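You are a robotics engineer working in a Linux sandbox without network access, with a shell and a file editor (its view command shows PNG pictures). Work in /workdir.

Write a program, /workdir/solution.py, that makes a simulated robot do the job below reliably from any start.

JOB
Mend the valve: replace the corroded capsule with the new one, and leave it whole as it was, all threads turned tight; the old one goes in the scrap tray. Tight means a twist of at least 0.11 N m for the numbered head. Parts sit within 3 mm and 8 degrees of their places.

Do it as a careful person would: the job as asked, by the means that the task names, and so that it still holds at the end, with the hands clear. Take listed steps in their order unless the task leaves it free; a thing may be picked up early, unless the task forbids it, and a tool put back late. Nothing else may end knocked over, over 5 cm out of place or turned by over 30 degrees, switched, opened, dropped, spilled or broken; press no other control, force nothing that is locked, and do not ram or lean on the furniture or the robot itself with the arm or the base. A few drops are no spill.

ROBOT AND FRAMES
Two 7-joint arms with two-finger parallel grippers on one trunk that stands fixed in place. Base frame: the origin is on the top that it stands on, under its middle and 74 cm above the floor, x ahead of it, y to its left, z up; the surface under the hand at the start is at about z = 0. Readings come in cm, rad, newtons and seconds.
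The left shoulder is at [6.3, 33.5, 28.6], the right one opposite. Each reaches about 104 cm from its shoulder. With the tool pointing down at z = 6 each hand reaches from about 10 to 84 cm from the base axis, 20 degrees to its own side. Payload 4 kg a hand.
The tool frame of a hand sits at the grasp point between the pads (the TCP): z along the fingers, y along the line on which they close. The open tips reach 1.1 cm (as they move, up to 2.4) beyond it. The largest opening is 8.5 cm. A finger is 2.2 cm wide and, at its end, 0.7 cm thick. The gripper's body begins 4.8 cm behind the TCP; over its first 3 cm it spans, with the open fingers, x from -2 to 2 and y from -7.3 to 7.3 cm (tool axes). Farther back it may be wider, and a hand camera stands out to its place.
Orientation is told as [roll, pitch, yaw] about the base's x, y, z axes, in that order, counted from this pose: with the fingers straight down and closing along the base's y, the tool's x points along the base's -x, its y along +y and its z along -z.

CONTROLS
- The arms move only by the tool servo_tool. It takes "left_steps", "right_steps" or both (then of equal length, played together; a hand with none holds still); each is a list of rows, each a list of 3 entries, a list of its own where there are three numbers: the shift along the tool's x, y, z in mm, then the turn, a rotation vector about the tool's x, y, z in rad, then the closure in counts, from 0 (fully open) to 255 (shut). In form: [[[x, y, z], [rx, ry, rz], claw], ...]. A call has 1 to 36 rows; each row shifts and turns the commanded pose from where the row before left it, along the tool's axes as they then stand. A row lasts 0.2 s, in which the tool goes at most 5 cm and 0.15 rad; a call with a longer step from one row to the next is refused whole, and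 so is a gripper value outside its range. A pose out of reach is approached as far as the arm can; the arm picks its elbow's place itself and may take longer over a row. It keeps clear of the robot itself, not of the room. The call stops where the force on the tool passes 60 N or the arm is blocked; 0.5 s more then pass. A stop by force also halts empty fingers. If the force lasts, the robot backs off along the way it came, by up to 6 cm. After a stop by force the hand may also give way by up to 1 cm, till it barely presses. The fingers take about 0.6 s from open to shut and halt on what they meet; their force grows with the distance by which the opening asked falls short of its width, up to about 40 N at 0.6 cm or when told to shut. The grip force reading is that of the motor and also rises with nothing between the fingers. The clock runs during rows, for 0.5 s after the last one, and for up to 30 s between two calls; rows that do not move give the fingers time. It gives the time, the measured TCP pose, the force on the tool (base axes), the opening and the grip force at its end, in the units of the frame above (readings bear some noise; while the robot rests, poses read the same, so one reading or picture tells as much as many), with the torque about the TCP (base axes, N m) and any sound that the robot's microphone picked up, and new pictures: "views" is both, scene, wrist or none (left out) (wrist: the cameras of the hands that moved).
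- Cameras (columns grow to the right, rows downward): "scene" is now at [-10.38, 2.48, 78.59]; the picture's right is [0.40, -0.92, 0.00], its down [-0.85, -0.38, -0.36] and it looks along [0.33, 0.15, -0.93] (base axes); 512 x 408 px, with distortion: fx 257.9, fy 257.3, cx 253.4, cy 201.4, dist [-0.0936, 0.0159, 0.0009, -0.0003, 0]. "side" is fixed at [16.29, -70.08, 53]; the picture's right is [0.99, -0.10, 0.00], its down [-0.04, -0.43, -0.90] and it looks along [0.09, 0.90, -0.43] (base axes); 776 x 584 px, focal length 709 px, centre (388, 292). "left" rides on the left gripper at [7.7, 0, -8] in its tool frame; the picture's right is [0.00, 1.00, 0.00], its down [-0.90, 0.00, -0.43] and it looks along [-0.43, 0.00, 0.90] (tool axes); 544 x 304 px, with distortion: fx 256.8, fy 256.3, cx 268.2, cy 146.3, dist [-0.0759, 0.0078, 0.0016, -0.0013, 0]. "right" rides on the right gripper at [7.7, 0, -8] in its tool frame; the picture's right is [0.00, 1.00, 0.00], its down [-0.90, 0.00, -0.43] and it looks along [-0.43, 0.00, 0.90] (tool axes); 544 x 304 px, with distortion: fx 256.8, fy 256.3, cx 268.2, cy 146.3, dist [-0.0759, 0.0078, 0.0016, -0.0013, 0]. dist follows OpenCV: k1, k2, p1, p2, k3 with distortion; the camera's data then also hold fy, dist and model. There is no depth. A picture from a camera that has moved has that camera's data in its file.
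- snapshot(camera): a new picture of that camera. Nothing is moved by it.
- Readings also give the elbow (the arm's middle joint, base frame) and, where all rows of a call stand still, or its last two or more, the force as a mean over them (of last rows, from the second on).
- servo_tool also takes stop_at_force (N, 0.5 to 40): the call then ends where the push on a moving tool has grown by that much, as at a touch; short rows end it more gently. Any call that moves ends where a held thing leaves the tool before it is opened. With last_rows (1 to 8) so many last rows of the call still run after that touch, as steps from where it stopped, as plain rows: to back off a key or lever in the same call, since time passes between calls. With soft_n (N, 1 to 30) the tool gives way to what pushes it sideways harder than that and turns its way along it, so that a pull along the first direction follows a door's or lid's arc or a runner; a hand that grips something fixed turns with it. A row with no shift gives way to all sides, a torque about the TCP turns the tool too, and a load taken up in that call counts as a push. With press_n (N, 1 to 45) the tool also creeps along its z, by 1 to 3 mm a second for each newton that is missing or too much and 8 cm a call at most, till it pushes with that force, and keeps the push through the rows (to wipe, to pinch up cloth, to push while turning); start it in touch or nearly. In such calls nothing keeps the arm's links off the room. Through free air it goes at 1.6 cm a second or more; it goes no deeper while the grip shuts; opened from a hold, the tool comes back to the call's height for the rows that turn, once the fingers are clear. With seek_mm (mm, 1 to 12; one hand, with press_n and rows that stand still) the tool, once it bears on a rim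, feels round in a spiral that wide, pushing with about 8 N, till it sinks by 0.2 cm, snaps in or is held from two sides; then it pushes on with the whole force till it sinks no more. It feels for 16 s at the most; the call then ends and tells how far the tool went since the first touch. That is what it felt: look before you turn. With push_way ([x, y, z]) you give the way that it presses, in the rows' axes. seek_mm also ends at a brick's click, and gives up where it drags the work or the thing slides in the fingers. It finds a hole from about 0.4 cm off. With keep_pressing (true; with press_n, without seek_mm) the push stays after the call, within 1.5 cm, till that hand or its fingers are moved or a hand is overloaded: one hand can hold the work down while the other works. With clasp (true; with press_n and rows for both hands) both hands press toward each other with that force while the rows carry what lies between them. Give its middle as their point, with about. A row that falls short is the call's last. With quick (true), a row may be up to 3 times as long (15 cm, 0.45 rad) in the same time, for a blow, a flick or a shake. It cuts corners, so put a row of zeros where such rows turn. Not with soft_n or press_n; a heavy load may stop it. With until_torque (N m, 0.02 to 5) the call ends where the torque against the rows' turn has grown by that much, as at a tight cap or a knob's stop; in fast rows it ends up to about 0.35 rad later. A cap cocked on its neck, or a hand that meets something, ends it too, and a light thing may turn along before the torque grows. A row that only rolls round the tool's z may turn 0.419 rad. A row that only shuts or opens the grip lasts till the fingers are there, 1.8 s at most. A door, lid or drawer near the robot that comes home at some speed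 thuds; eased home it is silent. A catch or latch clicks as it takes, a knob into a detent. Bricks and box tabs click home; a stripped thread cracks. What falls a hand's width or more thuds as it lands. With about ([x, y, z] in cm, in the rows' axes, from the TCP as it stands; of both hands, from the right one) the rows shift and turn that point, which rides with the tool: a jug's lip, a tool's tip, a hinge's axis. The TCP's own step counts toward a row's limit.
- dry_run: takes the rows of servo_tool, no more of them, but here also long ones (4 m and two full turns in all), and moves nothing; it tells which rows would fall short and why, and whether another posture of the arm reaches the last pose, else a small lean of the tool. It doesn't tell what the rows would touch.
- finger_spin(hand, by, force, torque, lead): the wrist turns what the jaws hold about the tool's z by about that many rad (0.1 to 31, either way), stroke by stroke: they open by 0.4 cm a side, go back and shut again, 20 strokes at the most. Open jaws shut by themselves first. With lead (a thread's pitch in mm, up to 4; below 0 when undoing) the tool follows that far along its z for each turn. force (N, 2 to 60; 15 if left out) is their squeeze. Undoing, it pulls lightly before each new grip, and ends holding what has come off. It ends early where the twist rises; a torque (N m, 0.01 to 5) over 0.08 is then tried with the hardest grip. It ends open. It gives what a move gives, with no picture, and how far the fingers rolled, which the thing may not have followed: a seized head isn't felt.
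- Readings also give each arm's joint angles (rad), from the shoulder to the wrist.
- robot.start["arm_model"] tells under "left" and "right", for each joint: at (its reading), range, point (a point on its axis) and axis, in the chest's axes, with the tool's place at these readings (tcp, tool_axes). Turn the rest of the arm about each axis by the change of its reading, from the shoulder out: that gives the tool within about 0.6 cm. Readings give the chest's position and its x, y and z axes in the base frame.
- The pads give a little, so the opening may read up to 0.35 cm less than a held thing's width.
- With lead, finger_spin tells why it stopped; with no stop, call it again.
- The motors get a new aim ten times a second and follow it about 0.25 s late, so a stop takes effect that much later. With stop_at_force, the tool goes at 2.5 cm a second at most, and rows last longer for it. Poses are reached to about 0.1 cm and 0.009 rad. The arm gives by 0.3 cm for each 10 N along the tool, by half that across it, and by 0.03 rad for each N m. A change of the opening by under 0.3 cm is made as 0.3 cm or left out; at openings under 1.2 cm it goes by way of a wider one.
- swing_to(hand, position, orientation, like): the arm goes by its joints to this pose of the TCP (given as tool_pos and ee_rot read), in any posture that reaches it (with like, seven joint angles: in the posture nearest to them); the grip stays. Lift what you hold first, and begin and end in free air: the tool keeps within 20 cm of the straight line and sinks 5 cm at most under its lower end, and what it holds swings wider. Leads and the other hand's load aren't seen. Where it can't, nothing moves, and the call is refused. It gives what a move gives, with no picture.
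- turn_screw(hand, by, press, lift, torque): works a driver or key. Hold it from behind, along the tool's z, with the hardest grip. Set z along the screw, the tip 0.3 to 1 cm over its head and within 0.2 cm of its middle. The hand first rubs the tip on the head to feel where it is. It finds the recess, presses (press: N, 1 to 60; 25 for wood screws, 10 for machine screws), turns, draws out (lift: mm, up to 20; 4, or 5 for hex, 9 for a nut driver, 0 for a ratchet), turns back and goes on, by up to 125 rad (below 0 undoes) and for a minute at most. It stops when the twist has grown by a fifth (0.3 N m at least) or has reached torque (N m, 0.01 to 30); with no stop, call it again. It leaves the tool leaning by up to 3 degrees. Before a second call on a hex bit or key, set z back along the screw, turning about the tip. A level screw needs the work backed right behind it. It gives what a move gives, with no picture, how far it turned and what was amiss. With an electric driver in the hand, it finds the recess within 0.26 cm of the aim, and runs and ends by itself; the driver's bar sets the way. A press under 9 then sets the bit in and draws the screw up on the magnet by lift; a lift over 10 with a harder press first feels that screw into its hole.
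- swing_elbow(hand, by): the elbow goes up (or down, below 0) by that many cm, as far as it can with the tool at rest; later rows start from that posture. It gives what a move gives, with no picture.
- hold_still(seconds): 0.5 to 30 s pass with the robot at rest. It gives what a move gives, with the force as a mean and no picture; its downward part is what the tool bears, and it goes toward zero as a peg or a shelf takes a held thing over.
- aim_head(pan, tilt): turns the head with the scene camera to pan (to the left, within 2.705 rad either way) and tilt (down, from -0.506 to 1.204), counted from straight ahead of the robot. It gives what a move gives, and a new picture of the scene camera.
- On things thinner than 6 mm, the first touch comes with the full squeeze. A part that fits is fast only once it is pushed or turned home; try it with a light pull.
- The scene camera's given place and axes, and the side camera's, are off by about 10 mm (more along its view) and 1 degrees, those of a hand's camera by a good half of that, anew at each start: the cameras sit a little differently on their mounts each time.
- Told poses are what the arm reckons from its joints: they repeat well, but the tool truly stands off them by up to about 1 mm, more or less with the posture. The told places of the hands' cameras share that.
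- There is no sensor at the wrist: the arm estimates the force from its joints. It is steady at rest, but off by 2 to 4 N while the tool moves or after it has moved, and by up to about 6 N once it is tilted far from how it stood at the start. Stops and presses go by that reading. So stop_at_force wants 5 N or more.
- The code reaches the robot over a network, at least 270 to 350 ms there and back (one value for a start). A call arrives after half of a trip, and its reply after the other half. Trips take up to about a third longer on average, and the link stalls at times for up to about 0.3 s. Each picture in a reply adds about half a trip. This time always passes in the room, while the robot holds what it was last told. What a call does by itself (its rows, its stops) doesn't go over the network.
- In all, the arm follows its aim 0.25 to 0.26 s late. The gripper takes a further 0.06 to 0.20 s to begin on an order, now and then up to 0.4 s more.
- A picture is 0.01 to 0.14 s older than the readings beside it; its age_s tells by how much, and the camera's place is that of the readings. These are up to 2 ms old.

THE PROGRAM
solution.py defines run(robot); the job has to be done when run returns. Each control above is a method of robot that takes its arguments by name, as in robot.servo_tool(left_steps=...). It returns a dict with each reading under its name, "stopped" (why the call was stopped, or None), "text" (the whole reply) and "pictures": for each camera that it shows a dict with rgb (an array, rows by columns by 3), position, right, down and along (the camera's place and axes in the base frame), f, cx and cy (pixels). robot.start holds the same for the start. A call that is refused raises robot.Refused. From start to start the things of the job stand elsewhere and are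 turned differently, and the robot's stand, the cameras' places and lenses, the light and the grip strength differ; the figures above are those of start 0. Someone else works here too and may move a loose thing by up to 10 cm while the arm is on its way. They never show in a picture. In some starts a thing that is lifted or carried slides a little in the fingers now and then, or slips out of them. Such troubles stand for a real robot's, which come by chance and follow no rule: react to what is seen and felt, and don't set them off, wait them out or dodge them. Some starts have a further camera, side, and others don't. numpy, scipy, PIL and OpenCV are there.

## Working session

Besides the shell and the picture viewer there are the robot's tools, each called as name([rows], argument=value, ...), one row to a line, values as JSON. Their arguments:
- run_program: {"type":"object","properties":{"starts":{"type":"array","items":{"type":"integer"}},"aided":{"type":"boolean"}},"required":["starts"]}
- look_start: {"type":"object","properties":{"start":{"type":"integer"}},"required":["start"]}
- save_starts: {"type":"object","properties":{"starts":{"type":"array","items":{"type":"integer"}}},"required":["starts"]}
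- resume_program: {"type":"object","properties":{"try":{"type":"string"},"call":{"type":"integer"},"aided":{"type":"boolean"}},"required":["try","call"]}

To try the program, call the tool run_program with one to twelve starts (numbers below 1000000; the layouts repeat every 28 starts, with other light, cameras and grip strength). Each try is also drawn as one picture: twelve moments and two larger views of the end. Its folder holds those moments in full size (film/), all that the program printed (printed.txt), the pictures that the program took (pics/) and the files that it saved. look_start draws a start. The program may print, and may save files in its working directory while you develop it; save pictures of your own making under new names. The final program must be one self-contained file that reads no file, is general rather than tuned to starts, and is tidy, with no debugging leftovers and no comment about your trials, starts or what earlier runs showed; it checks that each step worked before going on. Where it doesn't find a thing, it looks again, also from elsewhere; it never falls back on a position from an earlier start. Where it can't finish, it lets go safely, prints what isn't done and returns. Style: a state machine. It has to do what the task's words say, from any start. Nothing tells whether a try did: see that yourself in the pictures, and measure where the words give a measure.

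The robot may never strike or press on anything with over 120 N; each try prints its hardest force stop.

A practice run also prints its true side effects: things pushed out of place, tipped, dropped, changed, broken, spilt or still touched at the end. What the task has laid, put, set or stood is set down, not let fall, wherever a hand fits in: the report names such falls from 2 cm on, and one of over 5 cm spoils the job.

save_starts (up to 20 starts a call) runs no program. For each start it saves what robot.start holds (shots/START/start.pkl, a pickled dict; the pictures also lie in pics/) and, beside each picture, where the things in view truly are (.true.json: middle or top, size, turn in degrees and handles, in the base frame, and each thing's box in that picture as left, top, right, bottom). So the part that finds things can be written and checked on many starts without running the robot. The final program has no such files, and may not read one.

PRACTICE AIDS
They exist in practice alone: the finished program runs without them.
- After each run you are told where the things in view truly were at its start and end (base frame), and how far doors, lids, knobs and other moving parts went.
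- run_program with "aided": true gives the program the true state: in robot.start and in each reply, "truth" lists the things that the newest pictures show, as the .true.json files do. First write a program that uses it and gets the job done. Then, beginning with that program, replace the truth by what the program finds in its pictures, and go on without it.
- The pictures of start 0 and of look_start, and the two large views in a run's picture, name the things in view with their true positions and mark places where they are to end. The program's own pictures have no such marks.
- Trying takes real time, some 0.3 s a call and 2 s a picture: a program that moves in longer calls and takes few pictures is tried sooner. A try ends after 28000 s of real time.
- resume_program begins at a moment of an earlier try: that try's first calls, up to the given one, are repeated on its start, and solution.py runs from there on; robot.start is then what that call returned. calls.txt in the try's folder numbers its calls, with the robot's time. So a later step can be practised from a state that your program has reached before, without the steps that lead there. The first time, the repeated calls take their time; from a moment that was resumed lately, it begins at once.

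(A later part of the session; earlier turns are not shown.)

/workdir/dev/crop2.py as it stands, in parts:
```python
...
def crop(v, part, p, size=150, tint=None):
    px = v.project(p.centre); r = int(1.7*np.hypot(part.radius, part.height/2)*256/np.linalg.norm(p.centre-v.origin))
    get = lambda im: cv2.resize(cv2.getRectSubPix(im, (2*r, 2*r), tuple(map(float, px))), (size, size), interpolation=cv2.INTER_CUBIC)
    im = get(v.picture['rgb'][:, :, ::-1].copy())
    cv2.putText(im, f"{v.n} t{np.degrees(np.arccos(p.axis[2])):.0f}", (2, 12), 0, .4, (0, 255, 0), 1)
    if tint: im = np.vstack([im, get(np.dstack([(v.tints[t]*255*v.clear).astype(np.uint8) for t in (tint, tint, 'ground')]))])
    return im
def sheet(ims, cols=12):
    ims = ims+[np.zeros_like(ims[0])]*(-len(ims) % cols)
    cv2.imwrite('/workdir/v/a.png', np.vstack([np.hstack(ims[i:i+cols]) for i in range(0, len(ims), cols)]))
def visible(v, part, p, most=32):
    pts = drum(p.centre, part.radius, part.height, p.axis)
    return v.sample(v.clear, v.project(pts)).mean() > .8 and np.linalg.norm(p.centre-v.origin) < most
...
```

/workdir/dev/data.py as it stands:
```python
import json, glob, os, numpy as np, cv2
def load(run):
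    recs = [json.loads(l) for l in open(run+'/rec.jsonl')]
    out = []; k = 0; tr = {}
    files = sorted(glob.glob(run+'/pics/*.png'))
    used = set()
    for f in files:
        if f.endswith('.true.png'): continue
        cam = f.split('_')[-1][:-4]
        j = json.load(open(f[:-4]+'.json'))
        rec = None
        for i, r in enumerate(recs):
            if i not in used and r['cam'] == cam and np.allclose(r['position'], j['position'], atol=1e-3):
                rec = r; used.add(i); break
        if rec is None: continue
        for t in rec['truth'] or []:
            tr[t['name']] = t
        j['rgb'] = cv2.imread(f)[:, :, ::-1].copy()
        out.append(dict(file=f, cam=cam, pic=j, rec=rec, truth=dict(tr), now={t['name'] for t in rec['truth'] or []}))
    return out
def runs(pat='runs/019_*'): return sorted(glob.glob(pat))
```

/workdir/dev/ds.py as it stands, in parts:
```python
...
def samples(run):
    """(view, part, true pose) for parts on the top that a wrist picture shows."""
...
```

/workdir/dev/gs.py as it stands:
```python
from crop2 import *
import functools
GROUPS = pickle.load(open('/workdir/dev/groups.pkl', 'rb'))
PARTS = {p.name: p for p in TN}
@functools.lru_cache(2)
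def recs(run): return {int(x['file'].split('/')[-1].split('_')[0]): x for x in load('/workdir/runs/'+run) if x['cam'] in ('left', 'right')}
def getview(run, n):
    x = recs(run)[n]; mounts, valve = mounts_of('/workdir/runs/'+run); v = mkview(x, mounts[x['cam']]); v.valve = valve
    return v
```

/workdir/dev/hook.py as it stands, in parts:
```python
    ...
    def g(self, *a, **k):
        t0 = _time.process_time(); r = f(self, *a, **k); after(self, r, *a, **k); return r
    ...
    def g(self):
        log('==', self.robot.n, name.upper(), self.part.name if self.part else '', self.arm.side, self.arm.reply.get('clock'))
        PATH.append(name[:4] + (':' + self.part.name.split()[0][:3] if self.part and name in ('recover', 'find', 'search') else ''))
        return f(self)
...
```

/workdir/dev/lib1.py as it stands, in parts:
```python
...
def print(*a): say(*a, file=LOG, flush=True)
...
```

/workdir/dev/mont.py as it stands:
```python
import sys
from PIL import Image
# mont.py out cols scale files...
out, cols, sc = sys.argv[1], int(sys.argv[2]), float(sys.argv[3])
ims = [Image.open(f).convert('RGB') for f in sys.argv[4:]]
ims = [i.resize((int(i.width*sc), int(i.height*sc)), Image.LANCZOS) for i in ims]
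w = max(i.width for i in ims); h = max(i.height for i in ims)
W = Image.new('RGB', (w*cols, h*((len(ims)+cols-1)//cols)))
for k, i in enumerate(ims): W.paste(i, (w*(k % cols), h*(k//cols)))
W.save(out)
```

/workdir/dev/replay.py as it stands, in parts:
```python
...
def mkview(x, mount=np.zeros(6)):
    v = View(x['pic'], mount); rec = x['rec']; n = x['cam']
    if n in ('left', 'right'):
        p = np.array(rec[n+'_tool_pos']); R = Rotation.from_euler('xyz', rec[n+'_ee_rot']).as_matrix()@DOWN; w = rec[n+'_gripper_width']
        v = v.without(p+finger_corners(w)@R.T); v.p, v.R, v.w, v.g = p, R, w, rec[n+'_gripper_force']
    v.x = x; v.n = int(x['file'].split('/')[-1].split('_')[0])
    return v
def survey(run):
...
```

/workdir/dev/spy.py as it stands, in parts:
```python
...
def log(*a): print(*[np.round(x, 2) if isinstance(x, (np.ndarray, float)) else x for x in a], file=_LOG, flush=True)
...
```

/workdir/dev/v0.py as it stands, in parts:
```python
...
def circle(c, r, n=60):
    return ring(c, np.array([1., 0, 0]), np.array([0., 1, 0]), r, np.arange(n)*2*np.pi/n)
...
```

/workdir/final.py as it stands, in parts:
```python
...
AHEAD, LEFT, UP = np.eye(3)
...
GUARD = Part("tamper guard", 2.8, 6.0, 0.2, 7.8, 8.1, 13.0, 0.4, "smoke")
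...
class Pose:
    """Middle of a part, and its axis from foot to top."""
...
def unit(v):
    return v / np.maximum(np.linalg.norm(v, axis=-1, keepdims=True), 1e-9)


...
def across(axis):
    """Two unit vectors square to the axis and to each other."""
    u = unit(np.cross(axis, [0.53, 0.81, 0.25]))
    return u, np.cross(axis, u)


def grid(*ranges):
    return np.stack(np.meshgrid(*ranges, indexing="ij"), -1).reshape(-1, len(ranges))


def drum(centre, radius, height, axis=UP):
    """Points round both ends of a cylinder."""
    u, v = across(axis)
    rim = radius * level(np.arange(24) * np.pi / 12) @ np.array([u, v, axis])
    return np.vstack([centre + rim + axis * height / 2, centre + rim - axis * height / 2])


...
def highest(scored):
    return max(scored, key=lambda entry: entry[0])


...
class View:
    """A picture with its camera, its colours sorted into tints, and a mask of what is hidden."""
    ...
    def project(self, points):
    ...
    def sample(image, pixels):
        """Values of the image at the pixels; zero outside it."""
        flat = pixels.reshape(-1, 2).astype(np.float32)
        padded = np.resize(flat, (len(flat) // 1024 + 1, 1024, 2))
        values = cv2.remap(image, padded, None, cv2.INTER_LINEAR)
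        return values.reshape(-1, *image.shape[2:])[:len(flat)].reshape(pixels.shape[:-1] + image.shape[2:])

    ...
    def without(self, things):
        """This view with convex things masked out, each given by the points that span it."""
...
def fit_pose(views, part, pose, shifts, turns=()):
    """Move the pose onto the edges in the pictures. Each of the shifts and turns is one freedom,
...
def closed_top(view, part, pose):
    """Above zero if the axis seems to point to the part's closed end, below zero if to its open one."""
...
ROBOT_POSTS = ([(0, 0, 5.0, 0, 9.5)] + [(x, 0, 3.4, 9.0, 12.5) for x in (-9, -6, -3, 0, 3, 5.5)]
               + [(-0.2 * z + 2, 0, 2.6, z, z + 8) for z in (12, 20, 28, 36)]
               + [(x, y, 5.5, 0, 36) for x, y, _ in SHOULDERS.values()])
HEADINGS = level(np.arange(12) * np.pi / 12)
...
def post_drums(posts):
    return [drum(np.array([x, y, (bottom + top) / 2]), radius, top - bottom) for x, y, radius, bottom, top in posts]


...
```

```bash
cd /workdir && cat > /tmp/t.py <<'E'
import sys; sys.path.insert(0,'/workdir/dev')
from replay import *
d, scene, views, mounts, valve = survey('runs/034_start212')
for x in d:
    v = mkview(x, mounts.get(x['cam'], np.zeros(6)))
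    t = x['truth'].get('tamper guard')
    if v.n>300 and t and abs(t['tilt']-90)<3 and t['centre'][2]<4:
        pose = Pose(np.array(t['centre']), np.array([-.44,.9,0]))
        print(v.n, v.origin, t['centre'], unit(v.origin-pose.centre)@pose.axis, closed_top(v, GUARD, pose))
E
python /tmp/t.py; cat dev/t_multi.py | head -60; cat dev/t_end2.py
```

```text
344 [40.59  5.89 31.91] [37.0, 11.8, 2.8] -0.23063807595451277 -0.0
346 [29.69 12.07 30.58] [37.0, 11.8, 2.8] 0.12026454705451775 -0.0
349 [41.03 17.7  30.58] [37.0, 11.8, 2.8] 0.12326182762165121 -0.0
352 [40.2   5.03 30.56] [37.0, 11.8, 2.8] -0.2609984680794602 0.10981384813785552
354 [29.65 24.07 30.58] [37.0, 11.8, 2.8] 0.4570052325225535 -0.3
359 [41.88  2.57 17.24] [37.0, 11.8, 2.8] -0.5867330322007135 0.18265171874104297
365 [41.31  3.68 10.82] [37.0, 11.8, 2.8] -0.7545155869482812 0.2534800209862901
437 [40.6   5.99 31.97] [37.3, 11.8, 2.8] -0.2234055808957131 -0.0
439 [30.02 12.08 30.63] [37.3, 11.8, 2.8] 0.12003397073247202 -0.0
442 [41.49 17.73 30.61] [37.3, 11.8, 2.8] 0.12167308909417605 -0.0
444 [40.46  4.96 30.55] [37.3, 11.8, 2.8] -0.26236559254350356 0.11124613881111145
446 [30.8  24.48 30.59] [37.3, 11.8, 2.8] 0.4570298227099146 -0.3
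451 [41.56  2.2  17.19] [37.3, 11.8, 2.8] -0.5900368423736816 0.14395234542891477
456 [41.11  3.35 10.77] [37.4, 11.8, 2.8] -0.7573871879443029 0.3
497 [40.62  5.97 31.99] [37.9, 12.1, 2.8] -0.22431494566758445 -0.0
499 [30.59 12.48 30.6 ] [37.9, 12.1, 2.8] 0.1238083405358402 -0.0
501 [42.04 18.   30.61] [37.9, 12.1, 2.8] 0.121396410024349 -0.0
503 [41.05  5.32 30.58] [37.9, 12.1, 2.8] -0.26040378392585706 0.10925402641296386
505 [31.34 24.94 30.6 ] [37.9, 12.1, 2.8] 0.4611709964016172 -0.2689733261691324
511 [42.16  2.57 17.17] [37.9, 12.1, 2.8] -0.5882938582939197 0.15766032891090517
516 [41.73  3.79 10.77] [37.9, 12.2, 2.8] -0.7581965935599467 0.21623767883157993
557 [40.53  6.13 31.96] [37.4, 12.0, 2.8] -0.22281888090888013 -0.0
559 [30.12 12.29 30.55] [37.4, 12.0, 2.8] 0.12057928846135552 -0.0
561 [41.51 17.96 30.55] [37.4, 12.0, 2.8] 0.12396110779489972 -0.0
563 [40.59  5.32 30.58] [37.4, 12.0, 2.8] -0.25810365521801093 0.10679848194122314
565 [30.61 24.67 30.58] [37.4, 12.0, 2.8] 0.45991234608940623 -0.29280341609544436
570 [41.73  2.57 17.18] [37.4, 12.0, 2.8] -0.5860271200587434 0.15640018322498178
575 [41.28  3.74 10.78] [37.4, 12.0, 2.8] -0.7540123137379411 0.26233293611651387
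616 [40.49  6.18 32.02] [37.7, 12.1, 2.8] -0.21906486419553325 -0.0
618 [30.45 12.54 30.59] [37.7, 12.1, 2.8] 0.12497159174938868 -0.0
620 [41.97 18.06 30.61] [37.7, 12.1, 2.8] 0.12122558671271785 -0.0
622 [40.88  5.35 30.6 ] [37.7, 12.1, 2.8] -0.2595355954891666 0.10840373039245606
624 [31.23 24.9  30.59] [37.7, 12.1, 2.8] 0.4592393883044485 -0.3
629 [42.08  2.56 17.26] [37.7, 12.1, 2.8] -0.58817574623059 0.14936820857280278
634 [41.53  3.75 10.79] [37.8, 12.1, 2.8] -0.753791747431426 0.24600502657214823
672 [40.61  5.9  31.94] [37.1, 11.8, 2.8] -0.22909734641776208 -0.0
675 [29.86 12.02 30.52] [37.1, 11.8, 2.8] 0.11800510268543987 -0.0
677 [41.28 17.74 30.63] [37.1, 11.8, 2.8] 0.12187697104337353 -0.0
679 [40.4   5.07 30.61] [37.1, 11.8, 2.8] -0.26084456404836437 0.10983753204345703
681 [30.72 24.54 30.57] [37.1, 11.8, 2.8] 0.4573506917029305 -0.3
686 [41.48  2.24 17.27] [37.1, 11.8, 2.8] -0.588751846633177 0.20960008112651
691 [40.92  3.43 10.78] [37.1, 11.8, 2.8] -0.7565202654077131 0.2534892758943372
732 [40.62  5.84 32.01] [37.1, 11.8, 2.8] -0.23042630311089443 -0.0
734 [29.79 12.03 30.6 ] [37.1, 11.8, 2.8] 0.11891333487342913 -0.0
736 [41.15 17.71 30.57] [37.1, 11.8, 2.8] 0.12337218902002793 -0.0
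740 [40.2   5.02 30.66] [37.1, 11.8, 2.8] -0.25873190809976576 0.10777117609977722
742 [30.73 24.69 30.56] [37.1, 11.8, 2.8] 0.46069836911715334 -0.3
747 [41.19  2.21 17.27] [37.1, 11.8, 2.8] -0.5846797390347576 0.21366580855013922
752 [40.77  3.31 10.85] [37.1, 11.8, 2.8] -0.7546936003464602 0.23502371082449494
795 [40.59  6.08 31.97] [37.2, 11.8, 2.8] -0.22206855482627363 -0.0
797 [29.9  12.19 30.54] [37.2, 11.8, 2.8] 0.1240439621692005 -0.0
799 [41.35 17.77 30.56] [37.2, 11.8, 2.8] 0.12369668993291212 -0.0
801 [40.36  5.11 30.52] [37.2, 11.8, 2.8] -0.2581691933711287 0.10664261877536774
803 [30.79 24.69 30.54] [37.2, 11.8, 2.8] 0.46138839473704607 -0.25429212922233035
808 [41.28  2.26 17.19] [37.2, 11.8, 2.8] -0.5850314579180224 0.21092997278597872
813 [40.87  3.37 10.79] [37.2, 11.9, 2.8] -0.7583658187342299 0.2057908580604742
827 [19.86 15.57 30.59] [39.8, 4.5, 2.8] 0.521063947507928 -0.3
829 [29.74 11.79 30.55] [39.8, 4.5, 2.8] 0.3614204777900203 -0.0
# single- and multi-view sights of loose parts against the truth
from gs import *
import itertools
@functools.lru_cache(2)
def bench_of(run):
    d, scene, views, mounts, valve = survey('/workdir/runs/'+run)
    b = Bench(); b.valve = valve; b.space.carve(scene, 17)
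    for v in views: b.space.carve(v); b.tray = find_tray(v) or b.tray
    for x, y, radius, _, _ in ROBOT_POSTS + [(*valve[:2], 5.5, 0, 0)]: b.space.leave_out((x, y), radius + 2)
    b.upset = set(TN); return b
def others(b, v, part):
    b.loose = {}
    for o, name in TN.items():
        t = v.x['truth'].get(name)
        if o is not part and t and t['centre'][2] < 4.5: b.loose[o] = true_pose(o, t)
    t = v.x['truth'].get('scrap tray')
def rep(s, p, centre, axis):
    if p is None: return ' none '
    ok = p.lying == (abs(axis[2]) < .5) and (abs(p.axis@axis) > .97 if p.lying else p.axis@axis > 0)
    return f'{s:.2f}{"" if ok else "X"}/{np.linalg.norm((p.centre-centre)[:2]):.1f}' + ('+-'[int(p.axis@axis < 0)] if p.lying else '')
if __name__ == '__main__':
  for (run, name, c, az), vs in GROUPS.items():
    part = PARTS[name]
    if (az > .9 and run[:3] != '027') or len(vs) < 3: continue
    b = bench_of(run)
    high = [x for x in vs if x[3][2] > 20 and np.linalg.norm((x[3]-x[1])[:2]) < 14 and abs(x[4][1]) < .1]
    if len(high) < 1: continue
    def spread(t): return min(abs(wrapped(a[4][0]-b[4][0])) for a, b in itertools.combinations(t, 2))
    trio = max(itertools.combinations(high[:25], 3), key=spread) if len(high) > 2 else high
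    views = [getview(run, x[0]) for x in trio]; others(b, views[0], part); centre, axis = trio[0][1:3]
    t0 = time.time(); r = b.sight(views, part, centre, 13); t1 = time.time()-t0
    line = f'{run[:3]}_{run[9:]:3} {name[:5]} {az:4} sp {spread(trio) if len(trio) > 1 else 0:.1f} multi {rep(*r, centre, axis)} {t1:.1f}s single ' + ' '.join(rep(*b.sight([v], part, centre, 13), centre, axis) for v in views)
    near = [x for x in vs if x[3][2] < 15 and np.linalg.norm((x[3]-x[1])[:2]) < 3][:2]
    line += ' near ' + ' '.join(rep(*b.sight([getview(run, x[0])], part, centre, 4, [[unit(axis*([1, 1, 0] if abs(axis[2]) < .5 else UP))]]), centre, axis) for x in near)
    print(line, flush=True)
from t_multi import *
run = '028_start6'; b = bench_of(run); b.loose = {GUARD: Pose(np.array([25.38, -19.43, 2.8]), np.array([.57, .82, 0]))}
ns = [n for n in sorted(recs(run)) if 526 <= n <= 560]; print(ns)
vs = [getview(run, n) for n in ns[:8]]
for v in vs:
    print(v.n, v.p, closed_top(v, GUARD, b.loose[GUARD]))
ims = []
for run, n in (('028_start6', 538), ('027_start6', 441), ('027_start6', 464), ('028_start2', 130), ('027_start1', 82), ('028_start6', 506), ('027_start6', 325), ('028_start6', 691)):
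    v = getview(run, n); ims.append(crop(v, GUARD, true_pose(GUARD, v.x['truth']['tamper guard']), 320))
sheet(ims, 4)
```

```bash
cd /workdir && P=runs/034_start212/pics; python dev/mont.py v/m.png 2 1.5 $P/352_right.png $P/354_right.png $P/359_right.png $P/346_right.png
```

```text
(no output)
```

View /workdir/v/m.png

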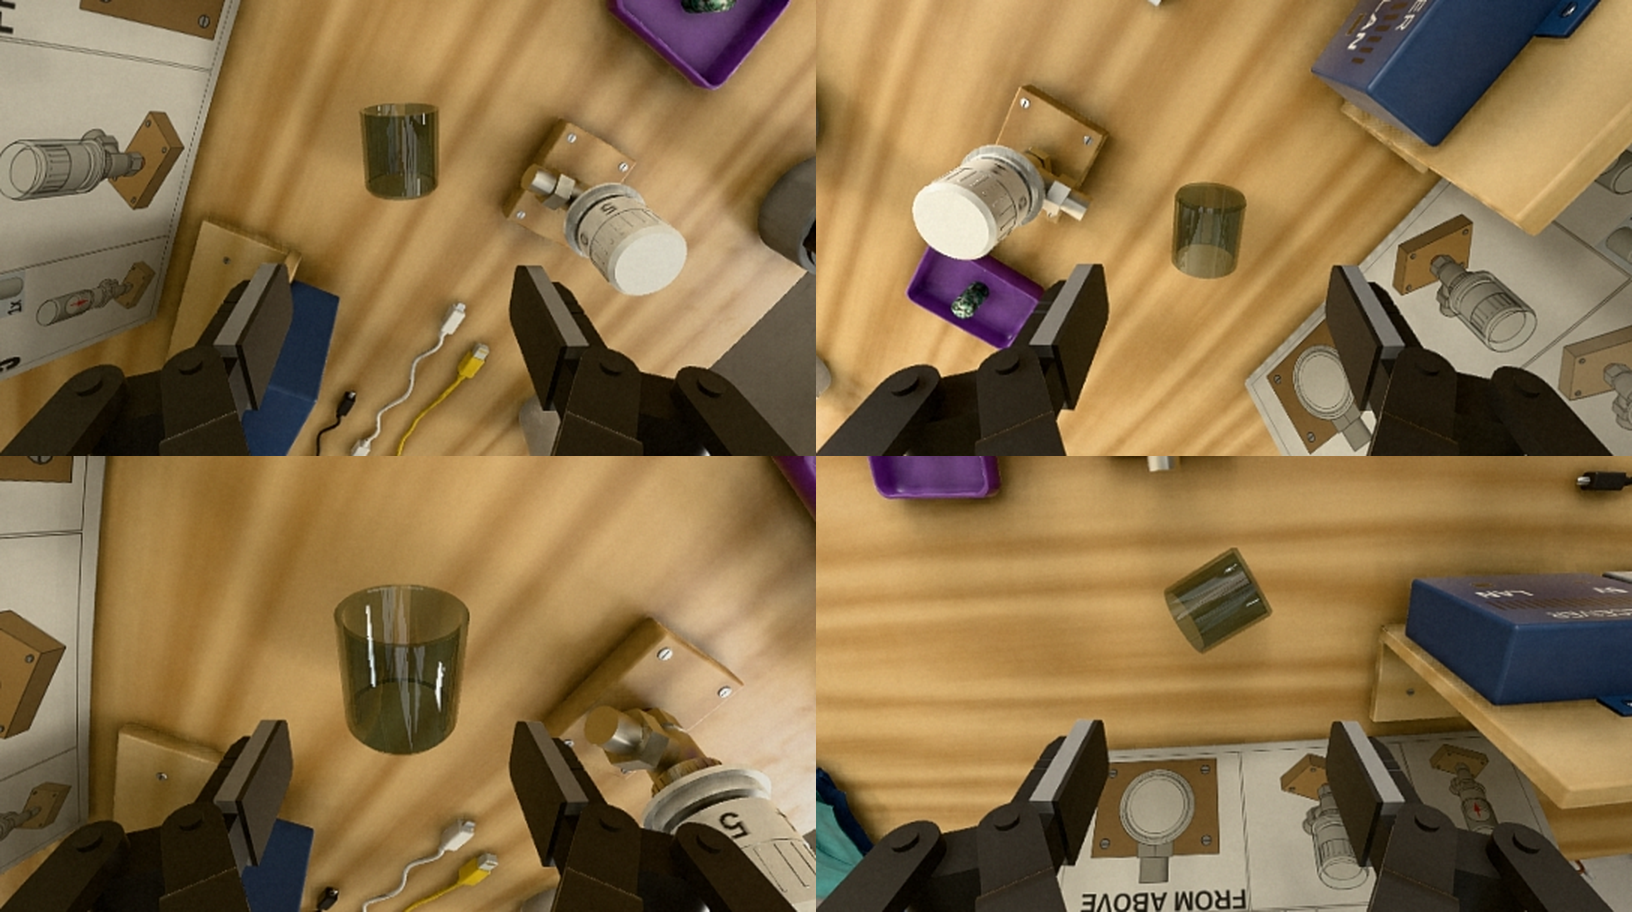

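```bash
cd /workdir && cat > /tmp/t.py <<'E'
import sys; sys.path.insert(0,'/workdir/dev')
from replay import *
d, scene, views, mounts, valve = survey('runs/034_start212')
ims=[]
for x in d:
    v = mkview(x, mounts.get(x['cam'], np.zeros(6)))
    t = x['truth'].get('tamper guard')
    if v.n in (352,354,359,346):
        part=GUARD
        pose = Pose(np.array(t['centre']), np.array([-.46,.89,0]))
        side = np.sign((v.origin - pose.centre) @ pose.axis); near = side*pose.axis
        face = pose.centre + near*3; sight = unit(v.origin-face)
        inward = unit(sight - (sight @ near) * near) * 0.65 * part.radius
        P=[drum(pose.centre*[1,1,0],5.2,0), drum(face-inward,.7,0,near), drum(face-6*near+inward,.7,0,near), drum(pose.centre,.7,0)]
        im = cv2.resize(np.asarray(x['pic']['rgb']), None, fx=5, fy=5, interpolation=cv2.INTER_CUBIC)
        for q,c in zip(P,[(255,0,0),(0,255,0),(0,0,255),(255,255,0)]):
            px=v.project(q); print(v.n, np.median(v.sample(v.rgb,px),0), end=' ')
            for p in px: cv2.circle(im,(int(p[0]*5+2),int(p[1]*5+2)),1,c,-1)
        print()
        c=(v.project(pose.centre)*5).astype(int); im=cv2.copyMakeBorder(im,300,300,300,300,0); ims.append(im[c[1]:c[1]+600,c[0]+50:c[0]+550])
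cv2.imwrite('v/m.png',np.hstack(ims)[...,::-1])
E
python /tmp/t.py; cat dev/gs.py dev/mkset.py
```

```text
346 [169.38 130.64  73.13] 346 [136.13 103.35  52.97] 346 [114.68  94.22  49.88] 346 [72.95 71.92 51.37] 
352 [162.22 125.56  71.01] 352 [134.8  109.13  64.23] 352 [106.57  95.37  57.39] 352 [68.88 64.28 46.66] 
354 [181.14 136.88  77.67] 354 [124.71  95.5   43.52] 354 [131.84 112.2   69.04] 354 [87.74 80.51 53.36] 
359 [163.17 126.62  71.12] 359 [122.95 105.49  64.98] 359 [66.65 59.04 22.04] 359 [58.91 52.86 31.36] 
from crop2 import *
import functools
GROUPS = pickle.load(open('/workdir/dev/groups.pkl', 'rb'))
PARTS = {p.name: p for p in TN}
@functools.lru_cache(2)
def recs(run): return {int(x['file'].split('/')[-1].split('_')[0]): x for x in load('/workdir/runs/'+run) if x['cam'] in ('left', 'right')}
def getview(run, n):
    x = recs(run)[n]; mounts, valve = mounts_of('/workdir/runs/'+run); v = mkview(x, mounts[x['cam']]); v.valve = valve
    return v
# groups of views of one part at one place, kept for offline tests
from crop2 import *
groups = {}
for run in sorted(sum((glob.glob('/workdir/runs/'+p) for p in sys.argv[1:]), [])):
    for v, part, p in samples(run):
        if np.linalg.norm(p.centre-v.origin) > 45 or v.sample(v.clear, v.project(p.centre[None]))[0] < .5: continue
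        key = run.split('/')[-1], part.name, tuple(np.round(p.centre, 0)), round(p.axis[2], 1)
        groups.setdefault(key, []).append((v.n, p.centre, p.axis, v.p, yaw_and_pitch(v.R)))
pickle.dump(groups, open('groups.pkl', 'wb'))
print(len(groups))
```

View /workdir/v/m.png

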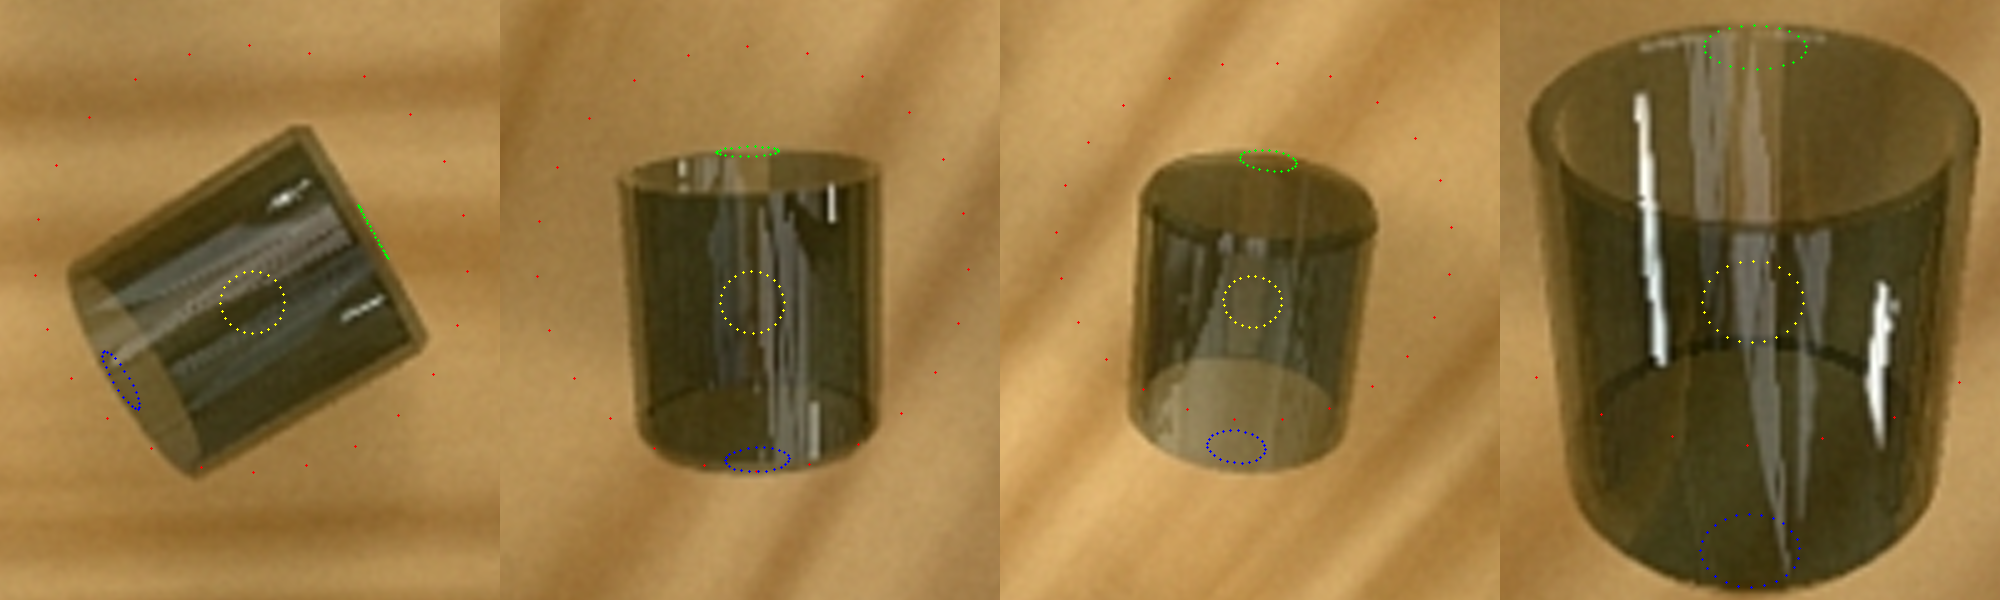

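```bash
cd /workdir && cat dev/crop2.py; sed -i 's/yaw_and_pitch(v.R)/(yaw_of(v.R), np.arctan2(v.R[2,0], -v.R[2,2]))/' dev/mkset.py; for r in runs/0{2[5-9],3}*; do [ -f $r/log.txt ] && n=$(grep -E "T .* tamper guard .* (8[5-9]|9[0-5]|17[0-9]|180)$" $r/log.txt | wc -l) && [ $n -gt 0 ] && echo -n "$(basename $r):$n "; done
```

```text
from ds import *
def crop(v, part, p, size=150, tint=None):
    px = v.project(p.centre); r = int(1.7*np.hypot(part.radius, part.height/2)*256/np.linalg.norm(p.centre-v.origin))
    get = lambda im: cv2.resize(cv2.getRectSubPix(im, (2*r, 2*r), tuple(map(float, px))), (size, size), interpolation=cv2.INTER_CUBIC)
    im = get(v.picture['rgb'][:, :, ::-1].copy())
    cv2.putText(im, f"{v.n} t{np.degrees(np.arccos(p.axis[2])):.0f}", (2, 12), 0, .4, (0, 255, 0), 1)
    if tint: im = np.vstack([im, get(np.dstack([(v.tints[t]*255*v.clear).astype(np.uint8) for t in (tint, tint, 'ground')]))])
    return im
def sheet(ims, cols=12):
    ims = ims+[np.zeros_like(ims[0])]*(-len(ims) % cols)
    cv2.imwrite('/workdir/v/a.png', np.vstack([np.hstack(ims[i:i+cols]) for i in range(0, len(ims), cols)]))
def visible(v, part, p, most=32):
    pts = drum(p.centre, part.radius, part.height, p.axis)
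    return v.sample(v.clear, v.project(pts)).mean() > .8 and np.linalg.norm(p.centre-v.origin) < most
if __name__ == '__main__':
    ims = []
    for run, name, k in eval(sys.argv[1]):
        s = [(v, part, p) for v, part, p in samples('/workdir/runs/'+run) if part.name.startswith(name) and visible(v, part, p)]
        s = [s[i] for i in np.unique(np.linspace(0, len(s)-1, k).astype(int))] if s else []
        ims += [crop(v, part, p, tint=part.tint) for v, part, p in s]
    sheet(ims)
027_start1:2 027_start10:1 027_start6:132 027_start9:3 028_start1:1 028_start2:4 028_start6:12 029_start8:26 031_start12:12 031_start14:1 031_start17:4 034_start212:71 
```

```bash
cd /workdir && cat dev/ds.py
```

```text
from replay import *
import pickle
def mounts_of(run):
    f = run+'/mounts.pkl'
    if not os.path.exists(f):
        d, scene, views, mounts, valve = survey(run); pickle.dump((mounts, valve), open(f, 'wb'))
    return pickle.load(open(f, 'rb'))
def true_pose(part, t):
    tilt = np.radians(t.get('tilt', 0)); h = np.radians(t['yaw']+90)
    return Pose(np.array(t['centre'], float), unit(np.sin(tilt)*level(h)+np.cos(tilt)*UP))
def samples(run):
    """(view, part, true pose) for parts on the top that a wrist picture shows."""
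    mounts, valve = mounts_of(run); last = None
    for x in load(run):
        if x['cam'] not in ('left', 'right') or x['file'].split('/')[-1].startswith('000'): continue
        v = None
        for part, name in TN.items():
            if name not in x['now']: continue
            t = x['truth'][name]
            if t['centre'][2] > 4.5 or t['centre'][2] < 0: continue
            v = v or mkview(x, mounts[x['cam']]); v.valve = valve
            p = true_pose(part, t)
            if np.linalg.norm(v.p-p.centre) < 4.5: continue
            yield v, part, p
if __name__ == '__main__':
    for run in sorted(glob.glob('/workdir/runs/02[67]_*')):
        c = Counter((part.name[:5], int(round(np.degrees(np.arccos(p.axis[2]))/45))*45) for v, part, p in samples(run))
        print(run[-11:], dict(c))
```

```bash
cd /workdir/dev && cat > mkend.py <<'E'
from crop2 import *
out = []
for run in '027_start1 027_start10 027_start6 027_start9 028_start1 028_start2 028_start6 029_start8 031_start12 031_start14 031_start17 034_start212 032_start196 032_start197 032_start198 032_start199 032_start200 032_start201 032_start202 032_start203 032_start204 032_start205 032_start206 032_start207 034_start208 034_start209 034_start210 034_start211 034_start213 034_start214 034_start215'.split():
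    seen = []; k = Counter()
    for v, part, p in samples('/workdir/runs/'+run):
        if part is not GUARD or v.p[2] < 20 or np.linalg.norm((v.p-p.centre)[:2]) > 12: continue
        v = v.without(post_drums(ROBOT_POSTS + [(*v.valve[:2], 3.3, 2, 14)]))
        if not visible(v, part, p, 45) or 0.1 < abs(p.axis[2]) < .99: continue
        key = np.r_[v.origin-p.centre, 3*abs(p.axis)]
        if any(np.linalg.norm(key-q) < 3 for q in seen): continue
        cls = round(p.axis[2])
        if cls == 1 and k[1] >= 4: continue
        seen.append(key); k[cls] += 1
        if p.lying:
            best = highest(fit_pose([v], part, Pose(p.centre, h), [.3*AHEAD, .3*LEFT], [.3*UP]) for h in HEADINGS)
        else: best = fit_pose([v], part, p, [.3*AHEAD, .3*LEFT])
        if best[0] < .5: continue
        v.tints = None; v.x = None
        out.append((run, v.n, v.picture, v.origin, v.axes, v.clear.astype(np.uint8), best[1].centre, best[1].axis))
    print(run, dict(k), flush=True)
pickle.dump(out, open('ends.pkl', 'wb'))
E
timeout 570 python mkend.py
```

```text
027_start1 {0: 4}
027_start10 {}
027_start6 {-1: 2, 0: 3}
027_start9 {}
028_start1 {-1: 16}
028_start2 {0: 17, 1: 4}
028_start6 {-1: 6, 0: 3, 1: 3}
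029_start8 {0: 17, 1: 4}
031_start12 {0: 5}
031_start14 {}
031_start17 {}
034_start212 {-1: 10, 0: 4}
032_start196 {1: 1}
032_start197 {1: 2}
032_start198 {1: 2}
032_start199 {1: 3}
032_start200 {1: 1}
032_start201 {1: 2}
032_start202 {1: 3}
032_start203 {1: 4}
032_start204 {1: 4}
032_start205 {1: 3}
032_start206 {1: 4}
032_start207 {1: 3}
034_start208 {1: 4}
034_start209 {1: 4}
034_start210 {1: 1}
034_start211 {1: 4}
034_start213 {1: 2}
034_start214 {1: 4}
034_start215 {1: 3}
```

```bash
cd /workdir/dev && cat > t_end4.py <<'E'
from crop2 import *
D = pickle.load(open('ends.pkl', 'rb'))
def vw(e):
    v = View.__new__(View); v.picture = e[2]; v.origin, v.axes, v.clear = e[3], e[4], e[5].astype(np.float32)
    v.rgb = cv2.GaussianBlur(np.asarray(e[2]['rgb'], np.float32), (0, 0), .7); v.focal = np.array([e[2]['f'], e[2]['fy']]); return v
def faces(view, part, pose, mix=(1, 0, -.75), share=.75, pct=50):
    """log ratio foot/top"""
    u, w = across(pose.axis); g = grid(*[np.linspace(-1, 1, 11)]*2); g = g[np.hypot(*g.T) <= 1]
    disc = share*part.radius*g@[u, w]; vals = []
    for end in (-1, 1):
        pts = pose.centre + end*pose.axis*part.height/2 + disc
        ray = pts - view.origin
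        other = pts - ray*(end*part.height/(ray@pose.axis))[:, None]
        alone = np.linalg.norm(other - (pose.centre - end*pose.axis*part.height/2), axis=1) > 1.05*part.radius
        if alone.sum() < 4: return 0., 0
        vals.append(np.percentile(view.sample(view.rgb, view.project(pts[alone]))@mix, pct).clip(0)+4)
    c = min(abs(unit(view.origin-pose.centre-e*pose.axis*3)@pose.axis) for e in (-1, 1))
    return np.log(vals[0]/vals[1]), c
if __name__ == '__main__':
    ims = []
    for e in D:
        v = vw(e); p = Pose(e[6], e[7])
        r = [faces(v, GUARD, p, m)[0] for m in ((1, 0, -.75), (1, 0, -1), (1, 0, 0))]
        if p.lying:
            s = np.sign(r[0]) or 1; p = Pose(p.centre, s*p.axis)
            im = crop(v, GUARD, p, 200); a, b = v.project(np.array([p.centre, p.centre+3*p.axis]))
            k = 200/(2*int(1.7*np.hypot(2.8, 3)*256/np.linalg.norm(p.centre-v.origin)))
            cv2.circle(im, tuple((100+(b-a)*k).astype(int).tolist()), 2, (0, 0, 255), -1)
            cv2.putText(im, f'{s*r[0]:.2f} {s*r[1]:.2f} {s*r[2]:.2f} old {closed_top(v, GUARD, p):.2f}', (2, 195), 0, .4, (255, 255, 255), 1); ims.append(im)
        else: print(e[0], e[1], p.axis[2], np.array(r), round(closed_top(v, GUARD, p), 2), np.round(v.origin-p.centre))
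    sheet(ims, 9)
E
sed -i 's/v.n} t/getattr(v, "n", 0)} t/; s/f"{getattr(v, "n", 0)}/f"{getattr(v, '"'n'"', 0)}/' crop2.py; python t_end4.py
```

```text
027_start6 83 -1.0 [0.11 0.1  0.12] 0.11 [-16.  -4.  27.]
027_start6 85 -1.0 [-0.17 -0.16 -0.13] 0.23 [-3. -8. 27.]
028_start1 74 -1.0 [-0.15 -0.18 -0.07] 0.24 [ 4. -8. 28.]
028_start1 79 -1.0 [0. 0. 0.] 0.3 [ 4. -3. 28.]
028_start1 82 -1.0 [0.1  0.13 0.04] 0.14 [ -1. -15.  28.]
028_start1 84 -1.0 [-0.1   0.01 -0.28] 0.09 [-9. -5. 28.]
028_start1 87 -1.0 [0. 0. 0.] 0.0 [-7.  2. 28.]
028_start1 92 -1.0 [0. 0. 0.] 0.3 [ 5.  5. 28.]
028_start1 1023 -1.0 [0. 0. 0.] 0.3 [ 3.  4. 39.]
028_start1 1025 -1.0 [0. 0. 0.] 0.18 [-1. -8. 39.]
028_start1 1027 -1.0 [0. 0. 0.] 0.02 [-9.  2. 39.]
028_start1 143 -1.0 [ 0.03  0.07 -0.01] 0.0 [-11. -13.  28.]
028_start1 157 -1.0 [0.28 0.43 0.09] 0.15 [ -1. -18.  28.]
028_start1 161 -1.0 [-0.09  0.02 -0.28] 0.17 [-9. -8. 39.]
028_start1 164 -1.0 [0.07 0.07 0.02] 0.15 [ -1. -18.  39.]
028_start1 625 -1.0 [0. 0. 0.] 0.26 [ 4. -6. 38.]
028_start1 627 -1.0 [0. 0. 0.] 0.3 [-0.  7. 38.]
028_start1 629 -1.0 [-0.09  0.03 -0.28] 0.25 [-10.  -3.  38.]
028_start2 896 1.0 [0.5  0.56 0.39] 0.18 [12.  7. 26.]
028_start2 910 1.0 [0.59 0.61 0.58] 0.11 [ 5.  7. 26.]
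028_start2 912 1.0 [0. 0. 0.] 0.3 [ 2. -7. 26.]
028_start2 914 1.0 [0.73 0.85 0.47] 0.3 [-8.  4. 26.]
028_start6 91 -1.0 [-0.17 -0.18 -0.14] 0.16 [-8.  2. 27.]
028_start6 93 -1.0 [-0.13 -0.2  -0.01] 0.28 [ 3. -7. 27.]
028_start6 96 -1.0 [-0.05 -0.14  0.04] 0.28 [ 5.  7. 27.]
028_start6 359 -1.0 [-0.13 -0.09 -0.17] 0.3 [-6.  6. 27.]
028_start6 361 -1.0 [0.05 0.01 0.1 ] 0.18 [-10.  -8.  27.]
028_start6 364 -1.0 [0.19 0.17 0.21] 0.13 [-20.   3.  27.]
028_start6 679 1.0 [0. 0. 0.] 0.08 [ 5. -3. 28.]
028_start6 682 1.0 [0. 0. 0.] 0.05 [-4.  3. 27.]
028_start6 686 1.0 [ 0.59  1.34 -0.02] 0.28 [10.  5. 27.]
029_start8 761 1.0 [0. 0. 0.] 0.12 [-6.  2. 30.]
029_start8 763 1.0 [0.73 1.34 0.1 ] 0.3 [ 3.  7. 28.]
029_start8 765 1.0 [0.74 1.27 0.15] 0.3 [ 4. -7. 28.]
029_start8 767 1.0 [0.62 0.5  0.84] 0.29 [-8. -0. 28.]
034_start212 94 -1.0 [-0.11 -0.1  -0.07] 0.24 [-1. -8. 28.]
034_start212 97 -1.0 [-0.08 -0.08 -0.06] 0.24 [ 7.  2. 28.]
034_start212 99 -1.0 [0.26 0.27 0.24] 0.21 [ 11. -11.  28.]
034_start212 378 -1.0 [0. 0. 0.] 0.3 [ 2. -5. 29.]
034_start212 381 -1.0 [0. 0. 0.] 0.2 [-7.  0. 28.]
034_start212 383 -1.0 [0. 0. 0.] 0.24 [ 4.  6. 27.]
034_start212 407 -1.0 [0.19 0.13 0.28] 0.23 [ 7. 14. 28.]
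034_start212 409 -1.0 [-0.   -0.03  0.05] 0.26 [-4.  8. 28.]
034_start212 647 -1.0 [0.06 0.01 0.14] 0.21 [  5. -11.  28.]
034_start212 651 -1.0 [0. 0. 0.] 0.22 [-6. -4. 28.]
032_start196 75 1.0 [0.66 0.92 0.29] 0.25 [-0.  8. 28.]
032_start197 75 1.0 [0.77 0.96 0.47] 0.3 [-5. -6. 27.]
032_start197 300 1.0 [0. 0. 0.] 0.3 [-0. -7. 27.]
032_start198 82 1.0 [0. 0. 0.] 0.14 [-4. -6. 27.]
032_start198 414 1.0 [0. 0. 0.] 0.14 [-4. -0. 27.]
032_start199 74 1.0 [0.62 0.6  0.63] 0.27 [-5.  5. 28.]
032_start199 182 1.0 [0. 0. 0.] -0.02 [ 3.  2. 28.]
032_start199 306 1.0 [0. 0. 0.] 0.17 [ 2.  5. 28.]
032_start200 74 1.0 [0.75 1.28 0.28] 0.3 [ 1.  7. 27.]
032_start201 76 1.0 [0.56 0.78 0.22] 0.2 [ 1.  8. 27.]
032_start201 146 1.0 [1.02 1.07 0.91] 0.0 [-2. 18. 27.]
032_start202 79 1.0 [0. 0. 0.] 0.3 [-4. -6. 27.]
032_start202 137 1.0 [ 0.55  1.24 -0.04] 0.3 [ 11. -12.  27.]
032_start202 200 1.0 [0.65 1.09 0.2 ] 0.3 [  2. -11.  27.]
032_start203 74 1.0 [0. 0. 0.] 0.3 [-4.  5. 26.]
032_start203 152 1.0 [0.41 0.49 0.26] 0.0 [10. 13. 26.]
032_start203 204 1.0 [0.54 0.95 0.06] 0.27 [ 7.  9. 26.]
032_start203 216 1.0 [0.42 0.77 0.03] 0.24 [12. 10. 26.]
032_start204 75 1.0 [0.74 1.16 0.32] 0.3 [-3. -7. 27.]
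032_start204 144 1.0 [ 0.48  0.97 -0.01] 0.0 [ -1. -17.  27.]
032_start204 196 1.0 [0.52 0.67 0.36] 0.27 [  0. -13.  27.]
032_start204 220 1.0 [0.42 0.4  0.4 ] 0.26 [-11. -13.  27.]
032_start205 75 1.0 [0.74 1.05 0.35] 0.23 [-4.  6. 26.]
032_start205 173 1.0 [0.56 0.62 0.45] 0.23 [ 8.  5. 26.]
032_start205 221 1.0 [0.51 0.83 0.15] 0.17 [-12.  -0.  26.]
032_start206 78 1.0 [0. 0. 0.] 0.3 [-7. -2. 27.]
032_start206 303 1.0 [0. 0. 0.] 0.3 [ 2. -5. 27.]
032_start206 312 1.0 [0. 0. 0.] 0.13 [ 1.  3. 27.]
032_start206 314 1.0 [0.6  0.78 0.35] 0.3 [ 8. -7. 27.]
032_start207 75 1.0 [0. 0. 0.] 0.26 [-7.  2. 27.]
032_start207 126 1.0 [0. 0. 0.] 0.22 [ 1.  6. 27.]
032_start207 222 1.0 [0.6  0.87 0.23] 0.26 [ 4.  9. 27.]
034_start208 75 1.0 [0.61 0.62 0.52] 0.27 [-6.  5. 26.]
034_start208 173 1.0 [0.64 0.89 0.27] 0.29 [ 5.  7. 26.]
034_start208 197 1.0 [0.49 0.75 0.11] 0.3 [16. -4. 26.]
034_start208 199 1.0 [0.47 0.72 0.1 ] 0.3 [11.  9. 26.]
034_start209 81 1.0 [0. 0. 0.] 0.3 [-4. -7. 29.]
034_start209 132 1.0 [0.45 0.57 0.26] 0.27 [  7. -16.  29.]
034_start209 167 1.0 [0.6  0.65 0.46] 0.3 [-17.  -4.  29.]
034_start209 354 1.0 [0.46 0.62 0.25] 0.0 [ 12. -13.  29.]
034_start210 77 1.0 [0. 0. 0.] 0.19 [-4. -6. 27.]
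034_start211 75 1.0 [0.65 0.61 0.74] 0.27 [-7.  2. 27.]
034_start211 127 1.0 [0.34 0.49 0.1 ] 0.0 [11. 12. 27.]
034_start211 233 1.0 [0.6  1.1  0.03] 0.29 [ 6.  8. 27.]
034_start211 299 1.0 [0. 0. 0.] 0.22 [ 0.  5. 27.]
034_start213 76 1.0 [0.75 0.95 0.5 ] 0.3 [-5. -6. 27.]
034_start213 323 1.0 [0.7  0.94 0.34] 0.3 [ 4. -7. 27.]
034_start214 74 1.0 [0. 0. 0.] 0.3 [-7.  2. 26.]
034_start214 173 1.0 [0. 0. 0.] 0.13 [ 3. -0. 37.]
034_start214 175 1.0 [0.8  1.27 0.29] 0.3 [-5. -9. 37.]
034_start214 179 1.0 [0.63 0.78 0.41] 0.3 [  8. -11.  37.]
034_start215 77 1.0 [0.68 0.9  0.41] 0.28 [-3. -7. 28.]
034_start215 139 1.0 [0.45 0.52 0.32] 0.14 [-10. -12.  29.]
034_start215 236 1.0 [0.53 0.58 0.42] 0.24 [-10.  -4.  28.]
```

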